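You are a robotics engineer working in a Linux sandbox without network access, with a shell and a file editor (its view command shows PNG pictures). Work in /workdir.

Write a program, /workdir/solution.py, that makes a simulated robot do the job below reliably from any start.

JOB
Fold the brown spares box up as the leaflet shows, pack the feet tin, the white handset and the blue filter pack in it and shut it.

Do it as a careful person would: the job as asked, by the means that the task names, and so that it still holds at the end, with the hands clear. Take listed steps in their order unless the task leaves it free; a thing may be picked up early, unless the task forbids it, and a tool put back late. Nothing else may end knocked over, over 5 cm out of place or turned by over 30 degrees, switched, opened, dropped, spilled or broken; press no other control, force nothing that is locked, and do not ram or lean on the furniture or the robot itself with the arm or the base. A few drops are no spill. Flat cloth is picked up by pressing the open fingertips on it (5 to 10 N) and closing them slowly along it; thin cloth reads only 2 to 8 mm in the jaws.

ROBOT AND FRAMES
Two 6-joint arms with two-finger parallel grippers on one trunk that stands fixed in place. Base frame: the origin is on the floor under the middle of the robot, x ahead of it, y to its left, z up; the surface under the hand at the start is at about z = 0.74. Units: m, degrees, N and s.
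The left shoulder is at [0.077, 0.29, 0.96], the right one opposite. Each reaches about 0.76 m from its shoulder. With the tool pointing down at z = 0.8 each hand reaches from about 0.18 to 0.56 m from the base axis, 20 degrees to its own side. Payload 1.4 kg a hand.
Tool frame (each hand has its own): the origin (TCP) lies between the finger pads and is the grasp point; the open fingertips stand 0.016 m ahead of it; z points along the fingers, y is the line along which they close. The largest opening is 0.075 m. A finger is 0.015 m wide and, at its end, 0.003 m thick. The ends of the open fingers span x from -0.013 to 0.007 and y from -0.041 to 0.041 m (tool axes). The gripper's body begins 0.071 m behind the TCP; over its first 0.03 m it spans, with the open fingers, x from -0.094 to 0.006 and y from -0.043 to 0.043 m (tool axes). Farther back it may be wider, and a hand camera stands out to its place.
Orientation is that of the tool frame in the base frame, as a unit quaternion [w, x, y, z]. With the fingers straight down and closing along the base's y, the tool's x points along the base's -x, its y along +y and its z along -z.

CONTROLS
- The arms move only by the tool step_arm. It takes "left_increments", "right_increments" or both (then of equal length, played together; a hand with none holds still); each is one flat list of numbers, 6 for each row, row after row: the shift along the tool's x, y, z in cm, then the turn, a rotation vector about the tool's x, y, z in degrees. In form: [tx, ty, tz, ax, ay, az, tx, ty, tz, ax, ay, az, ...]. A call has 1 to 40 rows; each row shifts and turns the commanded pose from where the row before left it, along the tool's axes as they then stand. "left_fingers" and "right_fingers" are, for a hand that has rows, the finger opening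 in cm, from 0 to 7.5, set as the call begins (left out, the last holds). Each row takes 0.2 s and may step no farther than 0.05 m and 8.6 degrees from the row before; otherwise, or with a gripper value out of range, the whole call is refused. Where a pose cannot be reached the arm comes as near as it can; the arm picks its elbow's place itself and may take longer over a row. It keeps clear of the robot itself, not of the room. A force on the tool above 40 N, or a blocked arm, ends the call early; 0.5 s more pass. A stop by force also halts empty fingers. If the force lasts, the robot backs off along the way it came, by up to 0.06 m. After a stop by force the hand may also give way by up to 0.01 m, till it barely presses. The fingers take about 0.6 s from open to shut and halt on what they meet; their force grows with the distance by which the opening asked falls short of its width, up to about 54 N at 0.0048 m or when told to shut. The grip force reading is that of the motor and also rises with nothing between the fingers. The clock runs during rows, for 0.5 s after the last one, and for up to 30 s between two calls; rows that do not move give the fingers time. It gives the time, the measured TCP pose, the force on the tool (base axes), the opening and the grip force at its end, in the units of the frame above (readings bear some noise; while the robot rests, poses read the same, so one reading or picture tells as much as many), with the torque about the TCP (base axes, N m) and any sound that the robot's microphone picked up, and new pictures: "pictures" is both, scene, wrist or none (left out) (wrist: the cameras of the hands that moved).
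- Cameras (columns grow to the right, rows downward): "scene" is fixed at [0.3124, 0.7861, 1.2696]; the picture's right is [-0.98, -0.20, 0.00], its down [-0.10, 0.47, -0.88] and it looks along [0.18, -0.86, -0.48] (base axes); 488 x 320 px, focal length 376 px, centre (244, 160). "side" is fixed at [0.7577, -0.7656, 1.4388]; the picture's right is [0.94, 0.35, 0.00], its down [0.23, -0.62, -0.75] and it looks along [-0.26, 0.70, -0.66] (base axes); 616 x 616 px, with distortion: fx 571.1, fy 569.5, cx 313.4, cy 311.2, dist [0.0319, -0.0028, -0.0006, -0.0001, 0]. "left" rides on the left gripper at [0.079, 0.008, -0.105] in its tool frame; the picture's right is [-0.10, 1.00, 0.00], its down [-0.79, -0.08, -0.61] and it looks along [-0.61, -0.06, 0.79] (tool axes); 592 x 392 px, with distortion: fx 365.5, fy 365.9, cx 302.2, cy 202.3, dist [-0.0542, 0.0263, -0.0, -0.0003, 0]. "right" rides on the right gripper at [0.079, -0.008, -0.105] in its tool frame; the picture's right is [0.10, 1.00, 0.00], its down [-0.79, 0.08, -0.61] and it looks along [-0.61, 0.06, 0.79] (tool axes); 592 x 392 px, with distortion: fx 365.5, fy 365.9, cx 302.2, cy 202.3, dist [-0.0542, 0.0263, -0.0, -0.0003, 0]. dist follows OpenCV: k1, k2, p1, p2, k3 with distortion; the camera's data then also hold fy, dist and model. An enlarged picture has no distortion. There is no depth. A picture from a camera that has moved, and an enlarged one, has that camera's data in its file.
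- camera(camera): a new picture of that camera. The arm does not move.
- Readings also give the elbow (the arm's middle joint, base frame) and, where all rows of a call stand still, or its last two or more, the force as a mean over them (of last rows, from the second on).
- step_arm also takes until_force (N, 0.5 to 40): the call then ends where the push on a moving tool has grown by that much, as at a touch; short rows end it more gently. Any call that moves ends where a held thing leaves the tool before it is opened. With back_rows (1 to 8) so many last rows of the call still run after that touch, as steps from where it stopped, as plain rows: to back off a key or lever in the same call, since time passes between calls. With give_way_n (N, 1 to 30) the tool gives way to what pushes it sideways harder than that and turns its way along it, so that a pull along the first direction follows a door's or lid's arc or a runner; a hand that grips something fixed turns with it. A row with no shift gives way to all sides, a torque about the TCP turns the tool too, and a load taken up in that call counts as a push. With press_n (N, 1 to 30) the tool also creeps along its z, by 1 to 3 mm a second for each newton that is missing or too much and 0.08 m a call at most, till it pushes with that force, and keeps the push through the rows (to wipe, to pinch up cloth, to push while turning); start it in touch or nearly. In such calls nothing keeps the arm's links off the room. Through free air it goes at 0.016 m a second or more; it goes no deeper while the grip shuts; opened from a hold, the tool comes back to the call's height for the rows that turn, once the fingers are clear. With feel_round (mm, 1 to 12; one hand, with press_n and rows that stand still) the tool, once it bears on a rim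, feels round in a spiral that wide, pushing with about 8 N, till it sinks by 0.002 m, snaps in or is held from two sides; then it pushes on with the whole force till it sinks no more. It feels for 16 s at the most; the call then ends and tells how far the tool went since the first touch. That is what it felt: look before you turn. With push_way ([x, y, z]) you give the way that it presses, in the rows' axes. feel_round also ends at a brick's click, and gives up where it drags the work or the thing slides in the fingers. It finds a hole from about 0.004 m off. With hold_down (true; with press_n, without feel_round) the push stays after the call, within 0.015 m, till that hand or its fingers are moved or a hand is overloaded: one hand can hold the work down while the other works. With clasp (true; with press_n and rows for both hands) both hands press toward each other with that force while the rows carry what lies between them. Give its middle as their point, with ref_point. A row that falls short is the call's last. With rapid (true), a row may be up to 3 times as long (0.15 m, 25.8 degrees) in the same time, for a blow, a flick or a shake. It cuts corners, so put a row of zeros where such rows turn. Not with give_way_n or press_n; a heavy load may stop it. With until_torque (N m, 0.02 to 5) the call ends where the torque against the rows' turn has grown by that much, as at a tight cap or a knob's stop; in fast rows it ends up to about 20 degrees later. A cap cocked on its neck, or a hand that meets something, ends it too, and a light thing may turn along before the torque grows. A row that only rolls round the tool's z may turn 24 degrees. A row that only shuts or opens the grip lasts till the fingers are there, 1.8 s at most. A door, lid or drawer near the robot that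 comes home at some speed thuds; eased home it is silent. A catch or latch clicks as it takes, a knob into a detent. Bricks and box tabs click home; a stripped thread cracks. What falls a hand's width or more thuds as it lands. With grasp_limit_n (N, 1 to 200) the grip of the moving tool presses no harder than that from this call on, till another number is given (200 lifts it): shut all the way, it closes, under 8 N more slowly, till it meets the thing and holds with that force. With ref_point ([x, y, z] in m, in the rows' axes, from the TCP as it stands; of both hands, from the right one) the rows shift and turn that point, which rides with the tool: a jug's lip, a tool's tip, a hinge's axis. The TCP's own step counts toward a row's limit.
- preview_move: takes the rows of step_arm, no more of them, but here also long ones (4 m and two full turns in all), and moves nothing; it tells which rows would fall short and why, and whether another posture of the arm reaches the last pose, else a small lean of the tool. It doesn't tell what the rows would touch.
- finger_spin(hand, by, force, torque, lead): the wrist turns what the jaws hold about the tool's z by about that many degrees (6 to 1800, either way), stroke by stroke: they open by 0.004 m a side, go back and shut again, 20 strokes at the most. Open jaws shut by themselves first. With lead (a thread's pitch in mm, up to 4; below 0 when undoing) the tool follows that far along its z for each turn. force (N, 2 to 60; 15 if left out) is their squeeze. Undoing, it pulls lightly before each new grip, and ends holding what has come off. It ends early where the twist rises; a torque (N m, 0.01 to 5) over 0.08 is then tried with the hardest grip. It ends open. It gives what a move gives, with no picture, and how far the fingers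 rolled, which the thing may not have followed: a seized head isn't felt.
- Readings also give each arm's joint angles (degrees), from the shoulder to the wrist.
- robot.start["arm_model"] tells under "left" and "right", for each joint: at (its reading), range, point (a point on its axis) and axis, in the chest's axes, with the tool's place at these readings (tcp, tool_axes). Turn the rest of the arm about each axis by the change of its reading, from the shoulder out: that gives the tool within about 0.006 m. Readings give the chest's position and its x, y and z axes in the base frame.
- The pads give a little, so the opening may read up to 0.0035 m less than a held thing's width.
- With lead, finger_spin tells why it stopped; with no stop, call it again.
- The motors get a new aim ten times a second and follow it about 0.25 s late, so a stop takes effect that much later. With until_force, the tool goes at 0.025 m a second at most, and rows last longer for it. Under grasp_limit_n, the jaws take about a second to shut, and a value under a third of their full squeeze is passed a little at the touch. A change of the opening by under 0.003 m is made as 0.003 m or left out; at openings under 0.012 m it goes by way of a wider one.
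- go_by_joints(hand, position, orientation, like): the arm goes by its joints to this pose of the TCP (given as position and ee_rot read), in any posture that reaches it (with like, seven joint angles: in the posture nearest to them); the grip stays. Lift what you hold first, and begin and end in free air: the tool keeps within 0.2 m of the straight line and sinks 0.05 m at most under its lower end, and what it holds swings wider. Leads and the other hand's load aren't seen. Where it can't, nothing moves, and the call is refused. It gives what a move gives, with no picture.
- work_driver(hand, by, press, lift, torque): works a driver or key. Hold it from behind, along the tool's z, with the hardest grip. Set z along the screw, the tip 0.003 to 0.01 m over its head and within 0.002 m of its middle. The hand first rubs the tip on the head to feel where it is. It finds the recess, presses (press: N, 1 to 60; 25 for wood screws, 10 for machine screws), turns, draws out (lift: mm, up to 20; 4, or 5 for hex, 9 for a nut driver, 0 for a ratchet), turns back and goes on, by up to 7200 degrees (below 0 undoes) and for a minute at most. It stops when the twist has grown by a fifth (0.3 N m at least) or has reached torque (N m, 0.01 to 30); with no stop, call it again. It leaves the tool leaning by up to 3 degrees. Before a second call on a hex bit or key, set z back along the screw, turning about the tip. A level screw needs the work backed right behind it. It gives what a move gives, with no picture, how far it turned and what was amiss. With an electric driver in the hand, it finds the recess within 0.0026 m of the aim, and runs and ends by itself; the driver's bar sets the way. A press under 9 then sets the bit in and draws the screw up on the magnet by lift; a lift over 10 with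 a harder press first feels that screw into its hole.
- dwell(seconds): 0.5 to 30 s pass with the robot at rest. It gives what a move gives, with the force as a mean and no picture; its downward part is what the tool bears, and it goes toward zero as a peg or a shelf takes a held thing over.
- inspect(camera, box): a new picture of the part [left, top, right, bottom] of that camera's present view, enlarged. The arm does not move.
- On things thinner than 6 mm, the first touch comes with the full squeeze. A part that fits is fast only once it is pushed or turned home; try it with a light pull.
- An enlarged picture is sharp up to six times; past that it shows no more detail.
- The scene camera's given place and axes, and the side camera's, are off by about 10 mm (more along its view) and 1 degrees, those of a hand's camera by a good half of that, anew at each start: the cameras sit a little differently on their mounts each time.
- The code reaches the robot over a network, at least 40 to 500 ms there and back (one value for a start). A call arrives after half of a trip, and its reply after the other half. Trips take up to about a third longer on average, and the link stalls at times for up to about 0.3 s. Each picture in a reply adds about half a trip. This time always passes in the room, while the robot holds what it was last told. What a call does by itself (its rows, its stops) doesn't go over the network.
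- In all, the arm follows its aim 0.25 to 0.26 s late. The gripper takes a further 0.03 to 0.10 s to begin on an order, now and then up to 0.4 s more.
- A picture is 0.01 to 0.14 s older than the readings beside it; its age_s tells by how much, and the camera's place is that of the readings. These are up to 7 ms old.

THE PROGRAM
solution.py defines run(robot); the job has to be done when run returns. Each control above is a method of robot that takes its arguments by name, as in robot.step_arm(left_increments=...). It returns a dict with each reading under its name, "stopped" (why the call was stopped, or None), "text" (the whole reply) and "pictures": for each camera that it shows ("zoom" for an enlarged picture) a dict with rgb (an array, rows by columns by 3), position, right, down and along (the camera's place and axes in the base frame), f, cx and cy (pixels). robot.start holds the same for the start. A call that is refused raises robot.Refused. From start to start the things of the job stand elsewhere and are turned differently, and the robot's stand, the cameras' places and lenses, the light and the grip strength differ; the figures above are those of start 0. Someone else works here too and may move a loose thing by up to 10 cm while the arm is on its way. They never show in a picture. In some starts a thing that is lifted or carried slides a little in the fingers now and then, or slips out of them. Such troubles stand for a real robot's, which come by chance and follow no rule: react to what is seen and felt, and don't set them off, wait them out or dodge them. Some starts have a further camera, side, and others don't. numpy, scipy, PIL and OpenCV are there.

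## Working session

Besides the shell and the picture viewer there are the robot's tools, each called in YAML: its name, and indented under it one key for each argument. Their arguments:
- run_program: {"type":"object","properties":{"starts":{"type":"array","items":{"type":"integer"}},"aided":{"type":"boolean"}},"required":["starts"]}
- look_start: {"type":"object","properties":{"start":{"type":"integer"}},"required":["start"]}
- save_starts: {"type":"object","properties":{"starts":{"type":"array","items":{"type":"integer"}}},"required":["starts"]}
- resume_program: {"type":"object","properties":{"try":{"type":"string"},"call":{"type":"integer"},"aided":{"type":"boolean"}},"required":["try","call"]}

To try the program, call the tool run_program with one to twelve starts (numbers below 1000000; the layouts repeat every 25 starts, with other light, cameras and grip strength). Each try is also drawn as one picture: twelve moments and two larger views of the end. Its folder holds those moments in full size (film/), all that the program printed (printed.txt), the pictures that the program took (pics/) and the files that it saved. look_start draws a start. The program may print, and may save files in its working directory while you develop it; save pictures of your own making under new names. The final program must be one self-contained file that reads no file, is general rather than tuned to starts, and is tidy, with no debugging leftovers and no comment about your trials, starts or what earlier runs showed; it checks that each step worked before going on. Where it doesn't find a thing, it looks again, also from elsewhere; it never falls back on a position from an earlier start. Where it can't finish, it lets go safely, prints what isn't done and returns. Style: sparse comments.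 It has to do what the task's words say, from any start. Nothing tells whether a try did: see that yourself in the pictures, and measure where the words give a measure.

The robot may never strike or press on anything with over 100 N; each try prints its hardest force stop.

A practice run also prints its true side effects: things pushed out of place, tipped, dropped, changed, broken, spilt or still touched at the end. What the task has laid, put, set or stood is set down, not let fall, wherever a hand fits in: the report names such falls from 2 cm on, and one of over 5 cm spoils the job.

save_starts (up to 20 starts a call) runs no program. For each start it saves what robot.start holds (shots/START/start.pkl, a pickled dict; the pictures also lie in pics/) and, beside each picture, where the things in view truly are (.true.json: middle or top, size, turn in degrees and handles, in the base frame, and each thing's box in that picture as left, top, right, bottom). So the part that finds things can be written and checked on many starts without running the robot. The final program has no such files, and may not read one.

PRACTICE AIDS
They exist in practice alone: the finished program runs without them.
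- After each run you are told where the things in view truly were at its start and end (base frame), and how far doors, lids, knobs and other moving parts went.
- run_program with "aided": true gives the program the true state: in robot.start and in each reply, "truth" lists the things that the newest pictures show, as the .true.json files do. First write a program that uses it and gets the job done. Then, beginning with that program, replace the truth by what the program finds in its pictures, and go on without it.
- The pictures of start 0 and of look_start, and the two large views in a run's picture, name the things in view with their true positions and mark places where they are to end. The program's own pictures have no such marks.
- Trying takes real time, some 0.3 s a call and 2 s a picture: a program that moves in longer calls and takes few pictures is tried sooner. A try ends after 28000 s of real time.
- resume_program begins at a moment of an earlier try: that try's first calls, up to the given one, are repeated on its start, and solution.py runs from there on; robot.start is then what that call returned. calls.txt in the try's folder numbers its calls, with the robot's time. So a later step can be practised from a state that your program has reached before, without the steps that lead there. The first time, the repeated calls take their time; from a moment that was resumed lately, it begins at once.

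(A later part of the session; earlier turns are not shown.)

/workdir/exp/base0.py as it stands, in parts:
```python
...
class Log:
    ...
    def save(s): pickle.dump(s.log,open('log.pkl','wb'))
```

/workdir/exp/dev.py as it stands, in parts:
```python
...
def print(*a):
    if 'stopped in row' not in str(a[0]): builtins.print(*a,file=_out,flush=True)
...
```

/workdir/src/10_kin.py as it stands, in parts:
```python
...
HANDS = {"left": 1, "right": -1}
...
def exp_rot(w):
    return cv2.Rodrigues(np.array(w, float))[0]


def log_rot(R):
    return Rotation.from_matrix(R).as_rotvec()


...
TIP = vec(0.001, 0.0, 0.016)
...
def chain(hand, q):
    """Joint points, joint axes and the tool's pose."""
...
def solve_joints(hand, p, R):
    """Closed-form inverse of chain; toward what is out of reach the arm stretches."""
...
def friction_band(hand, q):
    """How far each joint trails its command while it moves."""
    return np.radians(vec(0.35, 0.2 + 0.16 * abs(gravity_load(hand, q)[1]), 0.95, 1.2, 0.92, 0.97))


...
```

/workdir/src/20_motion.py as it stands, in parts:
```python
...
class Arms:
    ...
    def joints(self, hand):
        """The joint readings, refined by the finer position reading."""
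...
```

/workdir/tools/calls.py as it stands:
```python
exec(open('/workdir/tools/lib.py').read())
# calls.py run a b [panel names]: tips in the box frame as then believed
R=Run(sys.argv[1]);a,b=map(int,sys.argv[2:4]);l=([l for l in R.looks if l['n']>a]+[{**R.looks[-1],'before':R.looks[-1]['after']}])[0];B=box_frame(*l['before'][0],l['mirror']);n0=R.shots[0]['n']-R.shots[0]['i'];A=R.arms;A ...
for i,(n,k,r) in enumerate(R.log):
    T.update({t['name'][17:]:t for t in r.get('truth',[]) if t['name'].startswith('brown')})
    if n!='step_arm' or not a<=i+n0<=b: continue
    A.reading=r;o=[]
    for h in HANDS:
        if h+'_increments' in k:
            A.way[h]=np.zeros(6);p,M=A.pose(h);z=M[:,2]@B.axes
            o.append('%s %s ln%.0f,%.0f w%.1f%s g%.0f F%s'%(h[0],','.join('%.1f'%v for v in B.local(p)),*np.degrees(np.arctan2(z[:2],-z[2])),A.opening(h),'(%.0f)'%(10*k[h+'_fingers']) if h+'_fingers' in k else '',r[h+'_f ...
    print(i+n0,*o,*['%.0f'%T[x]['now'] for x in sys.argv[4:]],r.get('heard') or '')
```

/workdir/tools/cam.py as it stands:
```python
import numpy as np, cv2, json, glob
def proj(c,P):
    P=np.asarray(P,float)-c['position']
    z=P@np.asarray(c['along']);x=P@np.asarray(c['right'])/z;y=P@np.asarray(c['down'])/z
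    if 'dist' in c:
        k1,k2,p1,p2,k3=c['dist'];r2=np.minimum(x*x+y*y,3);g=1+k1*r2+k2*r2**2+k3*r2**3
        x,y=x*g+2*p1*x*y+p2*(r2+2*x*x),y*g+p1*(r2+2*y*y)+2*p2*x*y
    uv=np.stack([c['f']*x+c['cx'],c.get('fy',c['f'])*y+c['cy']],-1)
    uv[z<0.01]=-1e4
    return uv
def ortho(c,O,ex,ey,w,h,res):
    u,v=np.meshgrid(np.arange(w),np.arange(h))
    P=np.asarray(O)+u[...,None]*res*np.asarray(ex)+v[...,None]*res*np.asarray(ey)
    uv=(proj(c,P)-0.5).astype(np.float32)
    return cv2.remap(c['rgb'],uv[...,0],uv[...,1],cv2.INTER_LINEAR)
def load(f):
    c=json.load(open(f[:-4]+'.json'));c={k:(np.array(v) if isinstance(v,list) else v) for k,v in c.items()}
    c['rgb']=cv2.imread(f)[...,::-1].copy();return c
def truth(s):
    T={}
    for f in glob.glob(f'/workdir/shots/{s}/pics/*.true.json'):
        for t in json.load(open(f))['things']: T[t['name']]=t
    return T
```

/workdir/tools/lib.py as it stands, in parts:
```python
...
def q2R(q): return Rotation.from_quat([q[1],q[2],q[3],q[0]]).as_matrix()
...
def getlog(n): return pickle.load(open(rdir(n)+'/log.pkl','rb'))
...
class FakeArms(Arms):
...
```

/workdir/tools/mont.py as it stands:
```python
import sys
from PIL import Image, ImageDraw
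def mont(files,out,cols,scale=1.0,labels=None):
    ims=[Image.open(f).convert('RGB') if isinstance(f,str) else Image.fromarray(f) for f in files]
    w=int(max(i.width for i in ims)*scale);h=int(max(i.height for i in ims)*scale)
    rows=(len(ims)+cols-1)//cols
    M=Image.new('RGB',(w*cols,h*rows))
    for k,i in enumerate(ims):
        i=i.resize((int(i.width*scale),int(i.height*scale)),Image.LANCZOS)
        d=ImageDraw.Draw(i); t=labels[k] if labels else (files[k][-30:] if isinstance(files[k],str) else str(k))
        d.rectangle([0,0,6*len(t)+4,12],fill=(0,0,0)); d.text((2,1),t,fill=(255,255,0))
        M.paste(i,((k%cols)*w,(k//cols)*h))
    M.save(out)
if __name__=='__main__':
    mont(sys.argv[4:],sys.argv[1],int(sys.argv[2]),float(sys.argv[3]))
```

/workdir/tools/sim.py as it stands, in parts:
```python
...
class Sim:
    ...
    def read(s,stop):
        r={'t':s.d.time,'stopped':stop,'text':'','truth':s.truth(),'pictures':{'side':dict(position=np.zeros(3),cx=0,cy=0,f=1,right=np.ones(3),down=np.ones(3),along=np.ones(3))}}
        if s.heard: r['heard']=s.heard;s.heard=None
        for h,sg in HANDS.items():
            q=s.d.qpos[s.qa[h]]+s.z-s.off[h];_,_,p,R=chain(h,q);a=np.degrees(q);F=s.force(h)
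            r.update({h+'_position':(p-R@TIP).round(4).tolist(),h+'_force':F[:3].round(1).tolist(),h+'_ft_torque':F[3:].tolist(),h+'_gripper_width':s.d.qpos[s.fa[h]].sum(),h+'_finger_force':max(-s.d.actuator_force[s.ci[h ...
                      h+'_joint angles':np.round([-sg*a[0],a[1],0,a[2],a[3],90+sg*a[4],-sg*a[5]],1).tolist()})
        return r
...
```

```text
truly, at the start (base frame, m): brown spares box middle [0.323, 0.026, 0.741], turned -168.0 degrees; feet tin middle [0.288, 0.267, 0.752], turned 79.0 degrees; brown spares box inside top [0.324, 0.024, 0.743], turned -168.0 degrees; white handset middle [0.469, 0.334, 0.748], turned -110.0 degrees; blue filter pack middle [0.714, -0.306, 0.75], turned 127.0 degrees; brown spares box left front ear middle [0.408, 0.158, 0.741], turned to -0.0 degrees (shut 90.0, open 0.0); brown spares box inner wall middle [0.291, 0.183, 0.741], turned to 0.0 degrees (shut 90.0, open 0.0); brown spares box wall top middle [0.296, 0.158, 0.741], turned to 0.0 degrees (shut 90.0, open 0.0); brown spares box front wall middle [0.301, 0.133, 0.741], turned to -0.0 degrees (shut 90.0, open 0.0); brown spares box right back ear middle [0.239, -0.102, 0.741], turned to 0.0 degrees (shut 90.0, open 0.0); brown spares box right side middle [0.217, 0.004, 0.741], turned to 0.0 degrees (shut 90.0, open 0.0); brown spares box back wall middle [0.346, -0.081, 0.741], turned to -0.0 degrees (shut 90.0, open 0.0); brown spares box left side middle [0.43, 0.048, 0.741], turned to 0.0 degrees (shut 90.0, open 0.0); brown spares box right front ear middle [0.194, 0.113, 0.741], turned to -0.0 degrees (shut 90.0, open 0.0); brown spares box right lid wing middle [0.27, -0.206, 0.741], turned to 0.0 degrees (shut 90.0, open 0.0); brown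 spares box lid middle [0.367, -0.183, 0.741], turned to -0.0 degrees (shut 90.0, open 0.0)
truly, at the end (base frame, m): brown spares box middle [0.395, 0.106, 0.741], turned -179.0 degrees; feet tin middle [0.418, 0.135, 0.755], turned -88.0 degrees; brown spares box inside top [0.395, 0.104, 0.743], turned -179.0 degrees; white handset middle [0.385, 0.061, 0.751], turned -89.0 degrees; blue filter pack middle [0.348, 0.135, 0.753], turned -179.0 degrees; brown spares box wall top middle [0.393, 0.189, 0.787], turned to 88.9 degrees (shut 90.0, open 0.0); brown spares box right front ear middle [0.335, 0.188, 0.764], turned to 89.6 degrees (shut 90.0, open 0.0); brown spares box front wall middle [0.393, 0.192, 0.764], turned to 89.3 degrees (shut 90.0, open 0.0); brown spares box lid flap middle [0.394, 0.181, 0.769], turned to 86.9 degrees (shut 90.0, open 0.0); brown spares box inner wall middle [0.393, 0.185, 0.764], turned to 90.2 degrees (shut 90.0, open 0.0); brown spares box left front ear middle [0.452, 0.19, 0.764], turned to 89.6 degrees (shut 90.0, open 0.0); brown spares box lid middle [0.395, 0.098, 0.787], turned to 92.5 degrees (shut 90.0, open 0.0); brown spares box right lid wing middle [0.312, 0.1, 0.77], turned to 87.8 degrees (shut 90.0, open 0.0); brown spares box right side middle [0.308, 0.104, 0.764], turned to 89.1 degrees (shut 90.0, open 0.0); folded orange t-shirt middle [0.333, -0.458, 0.771], turned -89.0 degrees; folded orange t-shirt middle [0.331, -0.455, 0.75], turned -91.0 degrees
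truly, parts that move: brown spares box left front ear turns from 90 (shut) to 0 (open) degrees: -0 at the start, -26.5 to 170.9 on the way, 89.6 at the end; brown spares box inner wall turns from 90 (shut) to 0 (open) degrees: 0 at the start, -0.1 to 107.8 on the way, 90.2 at the end; brown spares box wall top turns from 90 (shut) to 0 (open) degrees: 0 at the start, 0 to 98 on the way, 88.9 at the end; brown spares box front wall turns from 90 (shut) to 0 (open) degrees: -0 at the start, -2.4 to 90.6 on the way, 89.3 at the end; brown spares box right back ear turns from 90 (shut) to 0 (open) degrees: 0 at the start, -32.6 to 172 on the way, 89.3 at the end; brown spares box right side turns from 90 (shut) to 0 (open) degrees: 0 at the start, 0 to 150.1 on the way, 89.1 at the end; brown spares box back wall turns from 90 (shut) to 0 (open) degrees: -0 at the start, -0.1 to 90.6 on the way, 87.1 at the end; brown spares box left side turns from 90 (shut) to 0 (open) degrees: 0 at the start, 0 to 148.1 on the way, 89.1 at the end

start 43: the program ran to its end; ended at 1690 s after 775 calls; force stops 0; side effects: none; picture: runs/061_start43/film.png
truly, at the start (base frame, m): brown spares box middle [0.41, 0.045, 0.741], turned 175.0 degrees; feet tin middle [0.371, 0.31, 0.752], turned 58.0 degrees; brown spares box inside top [0.41, 0.044, 0.743], turned 175.0 degrees; white handset middle [0.515, 0.287, 0.748], turned 50.0 degrees; blue filter pack middle [0.622, -0.297, 0.75], turned -168.0 degrees; brown spares box right back ear middle [0.292, -0.053, 0.741], turned to 0.0 degrees (shut 90.0, open 0.0); brown spares box right lid wing middle [0.292, -0.161, 0.741], turned to 0.0 degrees (shut 90.0, open 0.0); brown spares box back wall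 middle [0.4, -0.064, 0.741], turned to -0.0 degrees (shut 90.0, open 0.0); brown spares box lid middle [0.391, -0.167, 0.741], turned to -0.0 degrees (shut 90.0, open 0.0); brown spares box right front ear middle [0.312, 0.166, 0.741], turned to -0.0 degrees (shut 90.0, open 0.0); brown spares box right side middle [0.302, 0.055, 0.741], turned to 0.0 degrees (shut 90.0, open 0.0); brown spares box front wall middle [0.42, 0.154, 0.741], turned to -0.0 degrees (shut 90.0, open 0.0); brown spares box wall top middle [0.423, 0.18, 0.741], turned to 0.0 degrees (shut 90.0, open 0.0); brown spares box inner wall middle [0.425, 0.205, 0.741], turned to 0.0 degrees (shut 90.0, open 0.0); brown spares box lid flap middle [0.382, -0.266, 0.741], turned to 0.0 degrees (shut 90.0, open 0.0); brown spares box left lid wing middle [0.49, -0.179, 0.741], turned to 0.0 degrees (shut 90.0, open 0.0)
truly, at the end (base frame, m): brown spares box middle [0.419, 0.114, 0.741], turned 180.0 degrees; feet tin middle [0.446, 0.135, 0.755], turned -154.0 degrees; brown spares box inside top [0.419, 0.112, 0.743], turned 180.0 degrees; white handset middle [0.417, 0.067, 0.751], turned 89.0 degrees; blue filter pack middle [0.378, 0.136, 0.753], turned 2.0 degrees; brown spares box wall top middle [0.42, 0.198, 0.787], turned to 89.2 degrees (shut 90.0, open 0.0); brown spares box right front ear middle [0.361, 0.198, 0.764], turned to 89.6 degrees (shut 90.0, open 0.0); brown spares box front wall middle [0.42, 0.201, 0.764], turned to 89.3 degrees (shut 90.0, open 0.0); brown spares box lid flap middle [0.42, 0.189, 0.769], turned to 86.7 degrees (shut 90.0, open 0.0); brown spares box inner wall middle [0.42, 0.194, 0.764], turned to 89.9 degrees (shut 90.0, open 0.0); brown spares box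 left front ear middle [0.478, 0.197, 0.764], turned to 89.6 degrees (shut 90.0, open 0.0); brown spares box lid middle [0.419, 0.107, 0.787], turned to 92.7 degrees (shut 90.0, open 0.0); brown spares box right lid wing middle [0.337, 0.11, 0.769], turned to 87.5 degrees (shut 90.0, open 0.0); brown spares box right side middle [0.333, 0.114, 0.764], turned to 89.1 degrees (shut 90.0, open 0.0); folded orange t-shirt middle [0.433, -0.458, 0.771], turned -89.0 degrees; folded orange t-shirt middle [0.431, -0.455, 0.75], turned -91.0 degrees
truly, parts that move: brown spares box right back ear turns from 90 (shut) to 0 (open) degrees: 0 at the start, -27.6 to 172 on the way, 89.3 at the end; brown spares box right lid wing turns from 90 (shut) to 0 (open) degrees: 0 at the start, 0 to 159 on the way, 87.5 at the end; brown spares box back wall turns from 90 (shut) to 0 (open) degrees: -0 at the start, -0 to 90.6 on the way, 87.1 at the end; brown spares box lid turns from 90 (shut) to 0 (open) degrees: -0 at the start, -0.4 to 92.7 on the way, 92.7 at the end; brown spares box right front ear turns from 90 (shut) to 0 (open) degrees: -0 at the start, -27.4 to 172 on the way, 89.6 at the end; brown spares box right side turns from 90 (shut) to 0 (open) degrees: 0 at the start, 0 to 148.5 on the way, 89.1 at the end; brown spares box front wall turns from 90 (shut) to 0 (open) degrees: -0 at the start, -0.1 to 90.5 on the way, 89.3 at the end; brown spares box wall top turns from 90 (shut) to 0 (open) degrees: 0 at the start, 0 to 98.2 on the way, 89.2 at the end

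start 46: the program ran to its end; ended at 2061 s after 937 calls; force stops 0; side effects: none; picture: runs/061_start46/film.png
truly, at the start (base frame, m): brown spares box middle [0.415, 0.247, 0.741], turned 172.0 degrees; feet tin middle [0.342, 0.509, 0.752], turned 56.0 degrees; brown spares box inside top [0.415, 0.245, 0.743], turned 172.0 degrees; white handset middle [0.505, 0.494, 0.748], turned 107.0 degrees; blue filter pack middle [0.751, -0.213, 0.75], turned -173.0 degrees; brown spares box right lid wing middle [0.286, 0.047, 0.741], turned to 0.0 degrees (shut 90.0, open 0.0); brown spares box right front ear middle [0.324, 0.373, 0.741], turned to -0.0 degrees (shut 90.0, open 0.0); brown spares box inner wall middle [0.439, 0.405, 0.741], turned to 0.0 degrees (shut 90.0, open 0.0); brown spares box wall top middle [0.435, 0.38, 0.741], turned to 0.0 degrees (shut 90.0, open 0.0); brown spares box front wall middle [0.431, 0.355, 0.741], turned to -0.0 degrees (shut 90.0, open 0.0); brown spares box lid middle [0.384, 0.036, 0.741], turned to -0.0 degrees (shut 90.0, open 0.0); brown spares box right back ear middle [0.292, 0.155, 0.741], turned to 0.0 degrees (shut 90.0, open 0.0); brown spares box lid flap middle [0.37, -0.063, 0.741], turned to 0.0 degrees (shut 90.0, open 0.0); brown spares box right side middle [0.307, 0.263, 0.741], turned to 0.0 degrees (shut 90.0, open 0.0); brown spares box back wall middle [0.399, 0.138, 0.741], turned to -0.0 degrees (shut 90.0, open 0.0); brown spares box left front ear middle [0.54, 0.341, 0.741], turned to -0.0 degrees (shut 90.0, open 0.0)
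truly, at the end (base frame, m): brown spares box middle [0.407, 0.143, 0.741], turned 178.0 degrees; feet tin middle [0.439, 0.168, 0.755], turned -135.0 degrees; brown spares box inside top [0.407, 0.142, 0.743], turned 178.0 degrees; white handset middle [0.407, 0.101, 0.751], turned 87.0 degrees; blue filter pack middle [0.363, 0.173, 0.753], turned 179.0 degrees; brown spares box wall top middle [0.41, 0.227, 0.787], turned to 89.5 degrees (shut 90.0, open 0.0); folded orange t-shirt middle [0.433, -0.311, 0.771], turned -89.0 degrees; brown spares box right front ear middle [0.352, 0.229, 0.764], turned to 89.6 degrees (shut 90.0, open 0.0); brown spares box front wall middle [0.411, 0.23, 0.764], turned to 89.3 degrees (shut 90.0, open 0.0); brown spares box lid flap middle [0.41, 0.219, 0.769], turned to 86.8 degrees (shut 90.0, open 0.0); folded orange t-shirt middle [0.431, -0.308, 0.75], turned -92.0 degrees; brown spares box inner wall middle [0.41, 0.223, 0.764], turned to 89.6 degrees (shut 90.0, open 0.0); brown spares box left front ear middle [0.469, 0.225, 0.764], turned to 89.6 degrees (shut 90.0, open 0.0); brown spares box lid middle [0.407, 0.136, 0.787], turned to 92.7 degrees (shut 90.0, open 0.0); brown spares box right lid wing middle [0.324, 0.142, 0.769], turned to 87.5 degrees (shut 90.0, open 0.0); brown spares box right side middle [0.321, 0.147, 0.764], turned to 89.1 degrees (shut 90.0, open 0.0)
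truly, parts that move: brown spares box right lid wing turns from 90 (shut) to 0 (open) degrees: 0 at the start, 0 to 161.3 on the way, 87.5 at the end; brown spares box right front ear turns from 90 (shut) to 0 (open) degrees: -0 at the start, -42.4 to 172 on the way, 89.6 at the end; brown spares box inner wall turns from 90 (shut) to 0 (open) degrees: 0 at the start, -0.2 to 110.4 on the way, 89.6 at the end; brown spares box wall top turns from 90 (shut) to 0 (open) degrees: 0 at the start, 0 to 97.9 on the way, 89.5 at the end; brown spares box front wall turns from 90 (shut) to 0 (open) degrees: -0 at the start, -2.2 to 90.5 on the way, 89.3 at the end; brown spares box lid turns from 90 (shut) to 0 (open) degrees: -0 at the start, -0.6 to 92.7 on the way, 92.7 at the end; brown spares box right back ear turns from 90 (shut) to 0 (open) degrees: 0 at the start, -42.8 to 172 on the way, 89.3 at the end; brown spares box lid flap turns from 90 (shut) to 0 (open) degrees: 0 at the start, 0 to 112.8 on the way, 86.8 at the end

start 49: the program ran to its end; ended at 1839 s after 779 calls; force stops 1, the hardest at 45 N; side effects: none; picture: runs/061_start49/film.png
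truly, at the start (base frame, m): brown spares box middle [0.408, 0.124, 0.741], turned -173.0 degrees; feet tin middle [0.326, 0.359, 0.752], turned 166.0 degrees; brown spares box inside top [0.408, 0.122, 0.743], turned -173.0 degrees; white handset middle [0.479, 0.388, 0.748], turned 23.0 degrees; blue filter pack middle [0.741, -0.34, 0.75], turned -52.0 degrees; brown spares box right back ear middle [0.313, 0.002, 0.741], turned to 0.0 degrees (shut 90.0, open 0.0); brown spares box inner wall middle [0.388, 0.283, 0.741], turned to 0.0 degrees (shut 90.0, open 0.0); brown spares box wall top middle [0.391, 0.258, 0.741], turned to 0.0 degrees (shut 90.0, open 0.0); brown spares box right front ear middle [0.286, 0.221, 0.741], turned to -0.0 degrees (shut 90.0, open 0.0); brown spares box front wall middle [0.394, 0.232, 0.741], turned to -0.0 degrees (shut 90.0, open 0.0); brown spares box right lid wing middle [0.336, -0.103, 0.741], turned to 0.0 degrees (shut 90.0, open 0.0); brown spares box right side middle [0.299, 0.11, 0.741], turned to 0.0 degrees (shut 90.0, open 0.0); brown spares box back wall middle [0.421, 0.015, 0.741], turned to -0.0 degrees (shut 90.0, open 0.0); brown spares box lid middle [0.434, -0.088, 0.741], turned to -0.0 degrees (shut 90.0, open 0.0); brown spares box left front ear middle [0.502, 0.248, 0.741], turned to -0.0 degrees (shut 90.0, open 0.0); brown spares box lid flap middle [0.446, -0.187, 0.741], turned to 0.0 degrees (shut 90.0, open 0.0)
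truly, at the end (base frame, m): brown spares box middle [0.395, 0.12, 0.741], turned 176.0 degrees; feet tin middle [0.421, 0.141, 0.755], turned 157.0 degrees; brown spares box inside top [0.395, 0.119, 0.743], turned 176.0 degrees; white handset middle [0.391, 0.076, 0.751], turned 86.0 degrees; blue filter pack middle [0.349, 0.152, 0.753], turned -3.0 degrees; brown spares box wall top middle [0.401, 0.204, 0.787], turned to 88.8 degrees (shut 90.0, open 0.0); brown spares box right front ear middle [0.342, 0.207, 0.764], turned to 89.6 degrees (shut 90.0, open 0.0); brown spares box front wall middle [0.401, 0.207, 0.764], turned to 89.3 degrees (shut 90.0, open 0.0); brown spares box lid flap middle [0.4, 0.195, 0.769], turned to 86.7 degrees (shut 90.0, open 0.0); brown spares box inner wall middle [0.4, 0.2, 0.765], turned to 90.3 degrees (shut 90.0, open 0.0); brown spares box left front ear middle [0.459, 0.2, 0.764], turned to 89.6 degrees (shut 90.0, open 0.0); folded orange t-shirt middle [0.383, -0.408, 0.771], turned -89.0 degrees; folded orange t-shirt middle [0.381, -0.405, 0.75], turned -91.0 degrees; brown spares box lid middle [0.395, 0.113, 0.787], turned to 92.7 degrees (shut 90.0, open 0.0); brown spares box right lid wing middle [0.312, 0.122, 0.769], turned to 88.5 degrees (shut 90.0, open 0.0); brown spares box right side middle [0.308, 0.126, 0.764], turned to 89.1 degrees (shut 90.0, open 0.0)
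truly, parts that move: brown spares box right back ear turns from 90 (shut) to 0 (open) degrees: 0 at the start, -23 to 172 on the way, 89.3 at the end; brown spares box inner wall turns from 90 (shut) to 0 (open) degrees: 0 at the start, -0.1 to 108.4 on the way, 90.3 at the end; brown spares box wall top turns from 90 (shut) to 0 (open) degrees: 0 at the start, 0 to 97.4 on the way, 88.8 at the end; brown spares box right front ear turns from 90 (shut) to 0 (open) degrees: -0 at the start, -22.7 to 172 on the way, 89.6 at the end; brown spares box front wall turns from 90 (shut) to 0 (open) degrees: -0 at the start, -0.1 to 90.6 on the way, 89.3 at the end; brown spares box right lid wing turns from 90 (shut) to 0 (open) degrees: 0 at the start, 0 to 160.9 on the way, 88.5 at the end; brown spares box right side turns from 90 (shut) to 0 (open) degrees: 0 at the start, 0 to 146.8 on the way, 89.1 at the end; brown spares box back wall turns from 90 (shut) to 0 (open) degrees: -0 at the start, -0.1 to 90.6 on the way, 87.2 at the end
```

```bash
cd /workdir; sed -n '/== ears/,$p' runs/061_start30/out.txt | cut -c1-170; head -1 runs/061_start30/out.txt; echo; sed -n '/== creased/,$p' runs/061_start32/out.txt | cut -c1-200; echo; sed -n '/== creased/,$p' runs/061_start39/out.txt | cut -c1-150
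```

```text
== ears 265 20min
  plan pinch right 90 y=-12 pitch=15 room=8
265 lifting > at=390,-113,88.7   
  plan pinch right 90 y=-12 pitch=15 room=8
280 lifting > at=390,-117,88.8 inner=6 !ridge=4 !inner=2  
  plan pinch right 90 y=-12 pitch=15 room=8
297 lifting > at=390,-121,88.8 inner=7 !inner=2  
  plan pinch right 90 y=-12 pitch=15 room=8
315 lifting > at=390,-127,88.9 inner=11   
  plan pinch right 90 y=-12 pitch=15 room=8
333 lifting > at=390,-131,89.0 inner=16 !inner=10  
  plan pinch right 90 y=-12 pitch=15 room=8
349 lifting > at=390,-135,88.9 inner=19 !inner=13  
367 setting > at=390,-134,88.9 sN=84   
381 setting > sF=92   
  plan crease_ridge 0 right room=-5
creasing the front wall's top: the jaws missed the inner wall
397 crease_ridge > at=389,-135,88.9 front=-2 ridge=5  FOLD+1+4 
  plan crease_ridge 0 right room=-5
creasing the front wall's top: the jaws missed the inner wall
412 crease_ridge > at=390,-135,88.9 front=2 ridge=-1 !ridge=6  
  plan crease_ridge 0 right room=-5
creasing the front wall's top: the jaws missed the inner wall
427 crease_ridge > front=1 ridge=1 !ridge=6  
  plan crease_ridge 0 right room=-5
creasing the front wall's top: the jaws missed the inner wall
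442 crease_ridge > front=0 ridge=2   
FAILED creasing the front wall's top
end 11:30 12:04 457 cpu 84 at=390,-134,89.0 ridge=6 inner=12 sN=85 eNf=92 eNb=90 sF=91 eFf=91 eFb=89
found 385,-74,80.7 agree 0.99 375,-78,80.5 edge 0.235 tin=540,310,-3 hand=329,351,-6 pack=659,-395,2!655,-392,-180

== creased 714 48min
697 folding > at=386,92,-92.4 eNb=91 eFb=91   
726 tin=549,245,86
726 fetch > at=386,93,-92.2  tin=422,129,100 
743 fetch >   hand=378,55,178 
  plan carry right lean=32 tilt=-6 0 180 along=0.81 180 room=-200
760 fetch > at=385,92,-92.3  pack=526,-295,75 
768 fetch > at=384,93,-92.0  pack=334,116,90!336,121,-92 
== packed 784 53min
784 raise_back_wall > at=384,94,-91.9 eNb=93 eFb=89   
784 raise_back_wall > at=384,95,-92.1 back=18 lid=6 flap=48 !back=23 !lid=-1  
803 shut_lid > at=385,67,-94.4 back=75 lid=22 flap=56 !back=85 !lid=55 !flap=23 tin=422,100,100 hand=376,28,178 pack=337,92,90!338,100,-94 agree 0.75/4
834 shut_lid > at=393,123,-94.9 back=53 lid=52 !flap=2 tin=431,155,100 hand=384,84,178 pack=347,150,84 agree 0.89/8
863 shut_lid > at=401,183,-96.2 back=50 lid=59 flap=0  tin=439,214,100 hand=391,144,178 pack=355,211,84 agree 0.93/8
   STOP [('slide', 1328)] +894  the force on the tool passed its limit at 40 N (the
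892 slide 398,100,-90.0 > at=400,182,-96.2  tin=453,276,100!438,210,-85 hand=397,212,178!391,143,173 pack=370,283,84!355,211,-96 agree 0.94/8
904 slide 398,100,-90.0 > at=397,102,-90.0  tin=454,263,100!432,134,-79 hand=398,199,178!393,61,179 pack=371,271,84!349,122,-90 agree 0.76/4
911 shut_lid > at=398,185,-90.3 back=46 lid=52 flap=4 !flap=-6 !wF=81 tin=456,345,100!434,209,-79 hand=399,283,178!394,138,179 pack=373,354,84!351,203,-90 agree 0.95/8
FAILED shutting the lid
end 11:31 12:38 941 cpu 203 at=399,185,-90.4 front=89 ridge=88 inner=91 back=46 lid=50 flap=-6 sN=89 wN=85 eNf=90 eNb=91 sF=89 wF=81 eFf=90 eFb=89

== creased 559 34min
543 folding > at=414,90,-86.7 eNb=89 eFb=74   
561 sweep_ear > eFb=91   
577 fetch > at=414,91,-86.7  tin=439,112,50 
593 fetch > at=414,90,-86.6  hand=414,44,2 
610 fetch > at=414,91,-86.6  pack=372,108,96!373,114,-85 
== packed 625 39min
625 raise_back_wall > at=415,90,-86.7 eNb=87 eFb=90   
625 raise_back_wall > at=414,91,-87.1 back=23 flap=50   
644 shut_lid > at=415,89,-87.1 back=93 lid=86 flap=61 !back=87 !lid=92 !flap=87  
== shut 672 43min
end 11:31 12:14 672 cpu 125 at=414,89,-87.4 front=89 ridge=85 inner=94 back=87 lid=92 flap=87 sN=89 wN=88 eNf=90 eNb=89 sF=89 wF=87 eFf=90 eFb=89
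```

```bash
cd /workdir && export OMP_NUM_THREADS=1; python3 tools/calls.py 061.30 401 407 "wall top" "inner wall"; python3 tools/calls.py 061.30 417 420 "wall top" "inner wall"; echo; python3 tools/calls.py 061.32 808 832 "back wall" lid "lid flap" "left lid wing" "right lid wing"; echo; python3 tools/calls.py 061.39 651 666 "back wall" lid "lid flap" "left lid wing" "right lid wing"; cat tools/show.py | head -12
```

```text
401 l 0.3,32.2,-0.8 ln3,-7 w0.0 g37 F-0,1,17 6 13 
402 r 15.8,-200.4,87.1 ln-0,49 w24.1(24) g0 F3,1,1 6 13 
403 r 17.0,-195.9,33.9 ln-1,52 w23.8 g0 F2,0,7 6 13 
404 r 14.3,-165.0,26.1 ln-1,52 w23.8 g0 F-1,-2,3 6 13 
405 r 9.9,-165.3,21.6 ln-3,51 w0.0(0) g0 F-1,-1,-0 6 13 
406 r 9.8,-166.9,21.5 ln-3,51 w0.0 g0 F0,-0,0 6 13 
407 r 11.0,-185.6,97.2 ln-3,51 w0.0 g0 F-0,-0,-2 6 13 
417 r 16.8,-198.2,87.6 ln0,49 w24.4(24) g0 F3,2,0 6 13 
418 r 16.8,-191.5,37.0 ln-1,53 w24.1 g0 F3,0,6 6 13 
419 r 14.9,-164.8,28.0 ln-1,52 w23.8 g0 F-1,-3,6 6 13 
420 r 11.1,-162.9,23.1 ln-3,52 w0.0(0) g7 F-2,-0,1 6 13 

808 r 2.6,301.9,91.2 ln0,-44 w0.0(0) g37 F-1,1,0 23 -1 51 87 88 
809 r 1.7,264.6,45.4 ln-0,-45 w0.0 g37 F-3,1,-1 23 -1 51 87 88 
810 r 3.4,2.9,145.4 ln-0,-21 w0.0 g37 F5,5,0 23 40 51 87 88 
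811 l -34.0,-44.8,27.1 ln-1,36 w0.0 g38 F2,1,2 23 40 51 87 88 
812 l -3.3,-154.9,107.8 ln-1,31 w0.0 g39 F-2,-1,-1 91 40 51 87 88 
813 r 1.5,-25.0,115.4 ln-0,-21 w0.0 g36 F3,4,-0 91 56 51 87 88 
814 l 0.6,-71.3,136.9 ln-0,27 w30.0(30) g0 F-0,-1,0 91 57 51 87 88 
815 l -2.6,-70.9,118.7 ln-1,27 w30.0 g0 F1,-1,2 91 62 57 87 88 
816 r 13.9,110.1,35.0 ln0,-20 w0.0 g37 F1,-0,1 87 63 57 87 88 
817 r 11.9,90.7,37.5 ln-0,-20 w0.0 g37 F3,3,-0 87 64 56 87 88 
818 l -3.8,-70.8,84.4 ln-1,26 w29.4 g0 F-1,-7,4 r 17.0,98.6,36.0 ln1,-18 w0.0 g37 F2,7,1 85 78 55 87 88 
819 l -5.5,-73.7,64.0 ln-2,35 w29.6 g0 F0,-7,2 86 84 55 87 88 
820 l -6.4,-74.3,55.2 ln-1,5 w29.8 g0 F2,-2,4 r 15.1,105.8,35.2 ln1,-17 w0.0 g37 F-2,-1,-2 87 89 36 87 88 
821 l -4.3,-75.4,49.0 ln-0,0 w29.8 g0 F2,-3,8 87 92 4 87 88 
822 r 13.2,106.8,34.0 ln0,-19 w0.0 g37 F-2,-2,-1 87 92 4 87 88 
823 r 13.5,106.5,33.2 ln0,-19 w0.0 g37 F-2,-1,-1 87 92 4 87 88 
824 r 12.3,112.1,103.2 ln-1,-20 w0.0 g37 F-0,-1,-1 87 92 4 87 88 
825 r 9.2,182.2,116.0 ln-2,-20 w0.0 g37 F-4,-2,-0 87 92 3 87 88 
826 l -6.0,-77.7,50.0 ln-1,0 w30.0 g0 F0,1,4 87 92 4 87 88 
827 l -7.2,-81.5,50.3 ln-1,0 w60.0(60) g0 F0,1,3 87 92 4 87 88 
828 l -12.1,-79.8,96.5 ln-2,0 w60.0 g0 F0,0,-1 85 77 22 87 88 
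829 l -4.6,-139.3,189.5 ln-1,0 w75.0(75) g0 F-2,1,0 r 5.3,334.9,191.6 ln0,-1 w75.0(75) g0 F-1,-0,-1 85 55 23 87 88 
830 l 46.1,-224.8,188.8 ln-0,-0 w75.0(75) g0 F-2,-1,0 r 19.8,337.3,193.9 ln-0,-1 w75.0(75) g0 F-3,-2,1 85 55 23 87 88 
831 l 21.4,-135.3,190.5 ln-1,0 w75.0(75) g0 F3,-0,0 r -21.5,332.8,193.3 ln0,-0 w75.0(75) g0 F2,1,-1 85 55 23 87 88 
832 l 65.4,-203.2,188.7 ln-1,-0 w75.0(75) g0 F-3,-0,0 r -5.8,344.1,194.2 ln-0,-1 w75.0(75) g0 F-3,-1,1 85 55 23 87 88 

651 r -3.5,1.0,141.1 ln-2,-22 w0.0 g38 F4,5,1 23 41 53 86 88 
652 l -20.5,-25.6,27.6 ln-1,41 w0.0 g38 F-1,-1,2 23 42 53 86 88 
653 l -0.7,-147.7,111.5 ln-1,31 w0.0 g38 F-2,-0,-0 91 42 53 86 88 
654 r -3.4,-25.8,108.4 ln-2,-22 w0.0 g38 F5,4,0 91 60 53 87 88 
655 l 4.7,-62.9,142.4 ln-0,27 w30.0(30) g0 F-0,-0,0 91 60 53 87 88 
656 l 3.0,-61.1,124.4 ln-0,27 w30.0 g0 F0,-0,2 91 60 55 87 88 
657 r 7.0,110.4,30.5 ln-2,-21 w0.0 g38 F0,-1,0 90 60 56 87 88 
658 r 6.1,89.6,34.5 ln-2,-22 w0.0 g38 F3,2,2 90 60 56 87 88 
659 l 2.9,-55.8,92.1 ln-0,28 w30.2 g1 F0,-4,3 r 6.5,87.1,34.8 ln-2,-22 w0.0 g38 F3,6,-0 90 69 98 87 88 
660 l 2.5,-59.4,72.1 ln0,36 w30.2 g2 F1,-4,1 89 77 102 87 88 
661 l 1.6,-60.3,62.3 ln-1,7 w29.8 g0 F2,-0,1 r 5.1,94.2,33.9 ln-2,-21 w0.0 g38 F-3,-1,0 86 86 90 87 88 
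662 l 2.8,-63.3,47.5 ln0,1 w29.8 g0 F2,-1,3 87 92 87 87 88 
663 r 6.1,102.7,30.2 ln-2,-21 w0.0 g38 F-3,-2,-0 87 92 87 87 88 
664 r 7.0,101.7,29.5 ln-1,-21 w0.0 g38 F2,1,0 87 92 87 87 88 
665 r -4.1,106.2,102.5 ln-4,-22 w0.0 g38 F-1,-1,-1 87 92 87 87 88 
666 r -2.8,177.6,109.6 ln-4,-22 w0.0 g38 F-3,-1,0 87 92 87 87 88 
exec(open('/workdir/tools/lib.py').read())
# show.py run scale call call ... : looks with believed (green) and true (blue) outline
R=Run(sys.argv[1]);k=float(sys.argv[2]);ims=[];L=[]
for n in sys.argv[3:]:
    n,_,w=n.partition(':');l=[l for l in R.looks if l['n']>int(n)][0];R.arms.cal=dict(l['cal'])
    for i,x in enumerate(l['shots']):
        if w and str(i) not in w: continue
        v=R.view(x);b=Box();b.mirror=l['mirror'];b.place,b.angles=l['after'];ims.append(overlay(v,b,k));L.append('%d %s %.2f'%(x['n'],x['hand'],b.agreement([v])))
mont(ims,'view/a.png',min(len(ims),int(2.7/k)),1,L)
```

```bash
cd /workdir && python3 -c "
from PIL import Image
a=Image.open('runs/061_start30/film.png').crop((0,400,1280,1000));a.save('view/a.png')"
```

```text
(no output)
```

View /workdir/view/a.png

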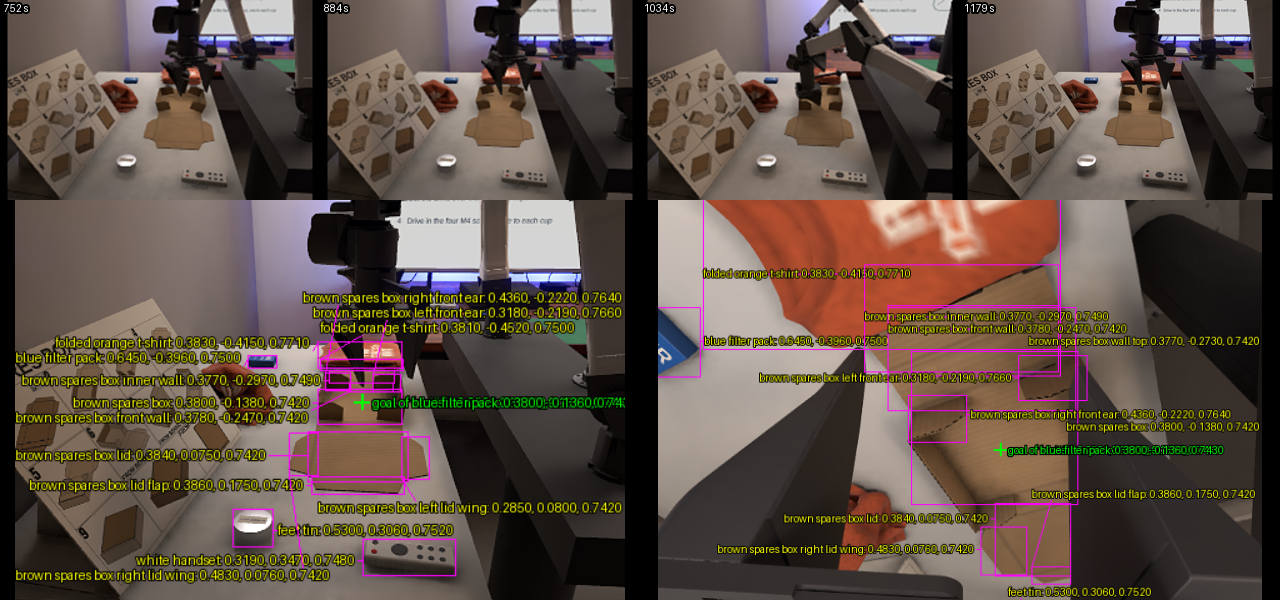

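```bash
cd /workdir && export OMP_NUM_THREADS=1; sed -n '/^def friction_band/,/^$/p;/^PLAY/p;/^SAG/p' src/10_kin.py; cat > /tmp/t3.py <<'EOF'
exec(open('/workdir/tools/lib.py').read())
np.set_printoptions(precision=2,suppress=True,linewidth=200,sign=' ',floatmode='fixed')
def samples(n):
    L=getlog(n);A=FakeArms({});cmd={};out={h:[] for h in HANDS};prev={}
    for i,(nm,k,r) in enumerate(L):
        if 'left_position' not in r: continue
        A.reading=r
        if nm=='go_by_joints': cmd[k['hand']]=(np.array(k['position']),q2R(k['orientation']))
        if r.get('stopped'): cmd={}
        if any('out of reach' in x for x in r): cmd={}
        for h in HANDS:
            q=A.joints(h)
            if nm=='step_arm' and h+'_increments' in k and h in cmd:
                p,R=cmd[h];qs=[];rows=np.reshape(k[h+'_increments'],(-1,6))
                for row in rows:
                    p=p+R@row[:3]/100;R=R@exp_rot(np.radians(row[3:]));qs.append((p+R@TIP,R))
                cmd[h]=p,R
                if k.get('pictures') and len(qs)>4:
                    qc=solve_joints(h,*qs[-1]);d=qc-solve_joints(h,*qs[-4])
                    out[h].append((i,q,qc-q,np.sign(d)*(np.abs(d)>.004)*(np.abs(q-prev[h])>.03),friction_band(h,q)))
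            prev[h]=q
    return out
D={}
for s in (32,39,26,30,31,33,34,42,43,46,49,29):
    D[s]=S=samples('061.%d'%s)
    for h in HANDS:
        i,q,tr,w,fb=map(np.array,zip(*S[h]));o=[];g=[];e=[]
        for j in range(6):
            m=w[:,j]!=0;X=np.c_[np.ones(m.sum()),(w*fb)[m,j]];c=np.linalg.lstsq(X,tr[m,j],rcond=None)[0];o.append(np.degrees(c[0]));g.append(c[1]);e.append(np.degrees(np.std(tr[m,j]-X@c)))
        print(s,h[0],'off',np.array(o),'gain',np.array(g),'sd',np.array(e))
print(np.degrees(fb.mean(0)));pickle.dump(D,open('/tmp/D.pkl','wb'))
EOF
python3 /tmp/t3.py
```

```text
def friction_band(hand, q):
    """How far each joint trails its command while it moves."""
    return np.radians(vec(0.35, 0.2 + 0.16 * abs(gravity_load(hand, q)[1]), 0.95, 1.2, 0.92, 0.97))

SAG = np.radians([0, 0.05, 0.06, 0.45, 0.4, 0])
PLAY = np.radians([0.17, 0.1, 0.02, 0.06, 0.12, 0.06])
32 l off [-0.63 -0.05 -0.93  0.81  0.07 -0.32] gain [ 1.22  1.06  1.14  1.10  1.10  1.09] sd [ 0.40  0.27  0.47  0.47  0.17  0.28]
32 r off [ 0.12  0.40 -0.82  0.18 -0.09  0.12] gain [ 0.71  0.98  1.19  0.84  1.31  0.91] sd [ 0.21  0.48  0.57  0.35  0.18  0.24]
39 l off [ 0.11  0.38 -0.74  0.12 -0.01  0.21] gain [ 0.61  1.14  1.08  0.92  1.33  1.07] sd [ 0.21  0.40  0.50  0.24  0.09  0.23]
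39 r off [ 0.23 -0.22 -0.28  0.15 -0.09  0.08] gain [ 0.99  1.06  0.95  1.05  1.10  0.75] sd [ 0.24  0.33  0.43  0.30  0.14  0.19]
26 l off [-0.04  0.04 -0.56  0.02  0.10 -0.25] gain [ 0.96  1.06  1.24  0.86  1.32  0.89] sd [ 0.20  0.32  0.44  0.32  0.13  0.28]
26 r off [ 0.03 -0.04 -0.52  0.16  0.01  0.03] gain [ 0.57  1.05  1.10  0.90  1.24  0.96] sd [ 0.25  0.27  0.41  0.30  0.16  0.19]
30 l off [ 0.04 -0.00 -0.62  0.30 -0.01  0.09] gain [ 1.02  1.01  1.01  0.94  1.08  0.80] sd [ 0.15  0.19  0.28  0.23  0.12  0.16]
30 r off [ 0.21  0.22 -1.07  0.51 -0.01  0.17] gain [ 0.51  1.09  1.02  0.98  1.09  0.85] sd [ 0.14  0.27  0.46  0.41  0.14  0.17]
31 l off [-0.03 -0.07 -0.22 -0.12  0.00 -0.04] gain [ 0.95  1.07  1.11  1.12  1.14  0.80] sd [ 0.22  0.36  0.50  0.31  0.14  0.28]
31 r off [ 0.03 -0.00 -0.69  0.31  0.09  0.13] gain [ 0.70  1.11  1.35  0.95  1.41  0.90] sd [ 0.19  0.29  0.41  0.28  0.10  0.17]
33 l off [-0.43 -0.03 -0.44  0.16  0.02 -0.25] gain [ 0.99  1.06  1.01  1.07  0.95  0.94] sd [ 0.26  0.28  0.37  0.25  0.11  0.28]
33 r off [ 0.11  0.45 -1.21  0.47 -0.01 -0.06] gain [ 0.39  1.09  1.33  1.00  0.96  0.92] sd [ 0.23  0.45  0.72  0.46  0.15  0.22]
34 l off [-0.07 -0.18 -0.30  0.15 -0.00 -0.11] gain [ 0.87  1.09  1.00  0.72  1.31  0.96] sd [ 0.18  0.24  0.49  0.43  0.18  0.26]
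34 r off [ 0.11 -0.06 -0.40  0.24 -0.08  0.08] gain [ 0.59  1.05  1.04  0.94  1.07  1.00] sd [ 0.19  0.30  0.44  0.35  0.17  0.19]
42 l off [-0.50 -0.08 -1.17  0.78  0.17 -1.04] gain [ 0.87  1.07  1.23  1.10  0.96  0.95] sd [ 0.29  0.48  0.70  0.55  0.20  0.65]
42 r off [ 0.11  0.26 -1.01  0.52 -0.15 -0.07] gain [ 1.03  0.98  1.14  1.07  0.97  0.76] sd [ 0.15  0.28  0.43  0.32  0.17  0.20]
43 l off [ 0.07 -0.17 -0.51  0.19 -0.03  0.00] gain [ 1.07  1.03  1.11  0.91  1.04  0.96] sd [ 0.16  0.20  0.32  0.26  0.16  0.16]
43 r off [ 0.07 -0.25 -0.20  0.10 -0.08 -0.11] gain [ 0.66  1.07  1.13  0.84  0.98  0.99] sd [ 0.17  0.26  0.46  0.33  0.13  0.24]
46 l off [-0.57 -0.38 -0.07  0.09  0.13 -0.24] gain [ 0.94  1.05  1.09  1.05  1.07  0.91] sd [ 0.20  0.31  0.32  0.27  0.17  0.22]
46 r off [ 0.44  0.79 -1.95  0.96 -0.17  0.52] gain [ 0.32  1.10  1.43  1.22  0.99  0.73] sd [ 0.29  0.58  0.92  0.57  0.21  0.36]
49 l off [-0.11 -0.08 -0.42  0.12  0.08 -0.29] gain [ 0.94  1.18  1.18  1.07  1.16  0.82] sd [ 0.23  0.30  0.39  0.30  0.17  0.33]
49 r off [ 0.10  0.06 -0.72  0.36 -0.06  0.11] gain [ 0.47  1.03  1.11  1.01  1.15  1.00] sd [ 0.22  0.36  0.64  0.50  0.13  0.23]
29 l off [-0.35  0.34 -1.10  0.51 -0.05  0.06] gain [ 0.85  1.03  1.05  0.94  1.10  1.07] sd [ 0.27  0.35  0.58  0.44  0.14  0.23]
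29 r off [-0.09  0.15 -1.15  0.68  0.03 -0.15] gain [ 0.66  1.03  1.16  0.95  1.02  1.01] sd [ 0.30  0.34  0.66  0.49  0.14  0.31]
[ 0.35  1.33  0.95  1.20  0.92  0.97]
```

```bash
cd /workdir; export OMP_NUM_THREADS=1; cat > /tmp/t4.py <<'EOF'
exec(open('/workdir/tools/lib.py').read())
D=pickle.load(open('/tmp/D.pkl','rb'))
for s in (32,46,42,39):
    L=getlog('061.%d'%s);print(s,'anchors',[(i,k['hand'][0]) for i,(n,k,r) in enumerate(L) if n=='go_by_joints'])
    for h in HANDS:
        i,q,tr,w,fb=map(np.array,zip(*D[s][h]));res=tr-np.where(w!=0,w,np.sign(tr)*.6)*fb
        E=[]
        for a,b in zip(q,res):
            (p0,R0),(p1,R1)=chain(h,a)[2:],chain(h,a+b)[2:];E.append(np.r_[1000*(p0-p1),np.degrees(log_rot(R0@R1.T))])
        E=np.array(E)
        print(' ',h[0],*['%d:(%.0f,%.0f,%.0f|%.1f)'%(i[c].mean(),*E[c,:3].mean(0),np.linalg.norm(E[c,3:].mean(0))) for c in np.array_split(np.arange(len(i)),7)])
print(L[1][2]['text'][:300]);print(L[1][2]['t'],L[2][2]['t'])
EOF
python3 /tmp/t4.py
```

```text
32 anchors [(1, 'l'), (2, 'r'), (899, 'l'), (900, 'r')]
  l 22:(-2,1,-2|0.4) 162:(-1,2,-4|0.4) 329:(-1,3,-5|0.5) 520:(-0,4,-4|0.4) 687:(-1,6,-5|0.5) 774:(0,5,-5|0.4) 890:(-1,3,-3|0.4)
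  r 22:(-2,-1,-2|0.4) 162:(-3,-1,-1|0.3) 329:(-3,-3,-1|0.3) 520:(-3,-3,0|0.2) 685:(-2,-1,-0|0.2) 782:(-3,-1,-0|0.4) 893:(-3,1,-1|0.8)
46 anchors [(1, 'l'), (2, 'r')]
  l 25:(-2,2,-2|0.6) 157:(-2,2,-2|0.7) 320:(-0,3,-2|0.6) 493:(-1,3,-3|0.8) 673:(0,3,-4|0.7) 805:(-1,2,-3|1.0) 880:(0,1,-3|0.9)
  r 22:(-2,-1,-2|0.4) 150:(-2,-2,-4|0.4) 312:(-2,-4,-3|0.4) 480:(-2,-5,-2|0.3) 653:(-4,-6,-5|0.4) 790:(-3,-5,-4|0.5) 883:(-4,-4,-5|0.6)
42 anchors [(1, 'l'), (2, 'r')]
  l 18:(-2,1,-2|0.4) 151:(-2,1,-3|0.7) 317:(-1,2,-5|0.7) 465:(-4,2,-6|1.1) 626:(-3,4,-7|1.2) 781:(-1,4,-7|1.2) 876:(-3,2,-8|1.4)
  r 21:(-2,-1,-2|0.4) 155:(-1,-1,-2|0.3) 314:(-2,-2,-3|0.3) 477:(-2,-2,-2|0.1) 625:(-3,-1,-2|0.5) 768:(-2,-0,-3|0.4) 881:(-2,0,-3|0.6)
39 anchors [(1, 'l'), (2, 'r')]
  l 12:(-2,1,-2|0.4) 92:(-2,1,-2|0.4) 211:(-4,-0,-2|0.4) 336:(-5,-0,-1|0.4) 467:(-4,-0,-0|0.2) 566:(-3,-1,-0|0.1) 623:(-3,-0,0|0.2)
  r 10:(-2,-1,-2|0.4) 84:(-1,-1,-2|0.5) 200:(-1,-1,-3|0.5) 311:(-0,-2,-2|0.3) 440:(-0,-3,-3|0.5) 544:(0,-1,-2|0.6) 625:(0,-1,-5|0.6)
t: 0.8
left_position: [0.2809, 0.2811, 0.9721]
left_ee_rot: [0.005, 0.008, 1.0, 0.004]
left_force: [0.3, 0.5, -0.4]
left_ft_torque: [-0.02, 0.0, 0.02]
left_gripper_width: 0.075
left_finger_force: 0.1
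left_joint angles: [4.6, -1.9, 0.0, 108.1, 73.1, 90.5, 3.7]
left_elbow: [0.071, 0.2991, 1.2241]
righ
0.8 1.7
```

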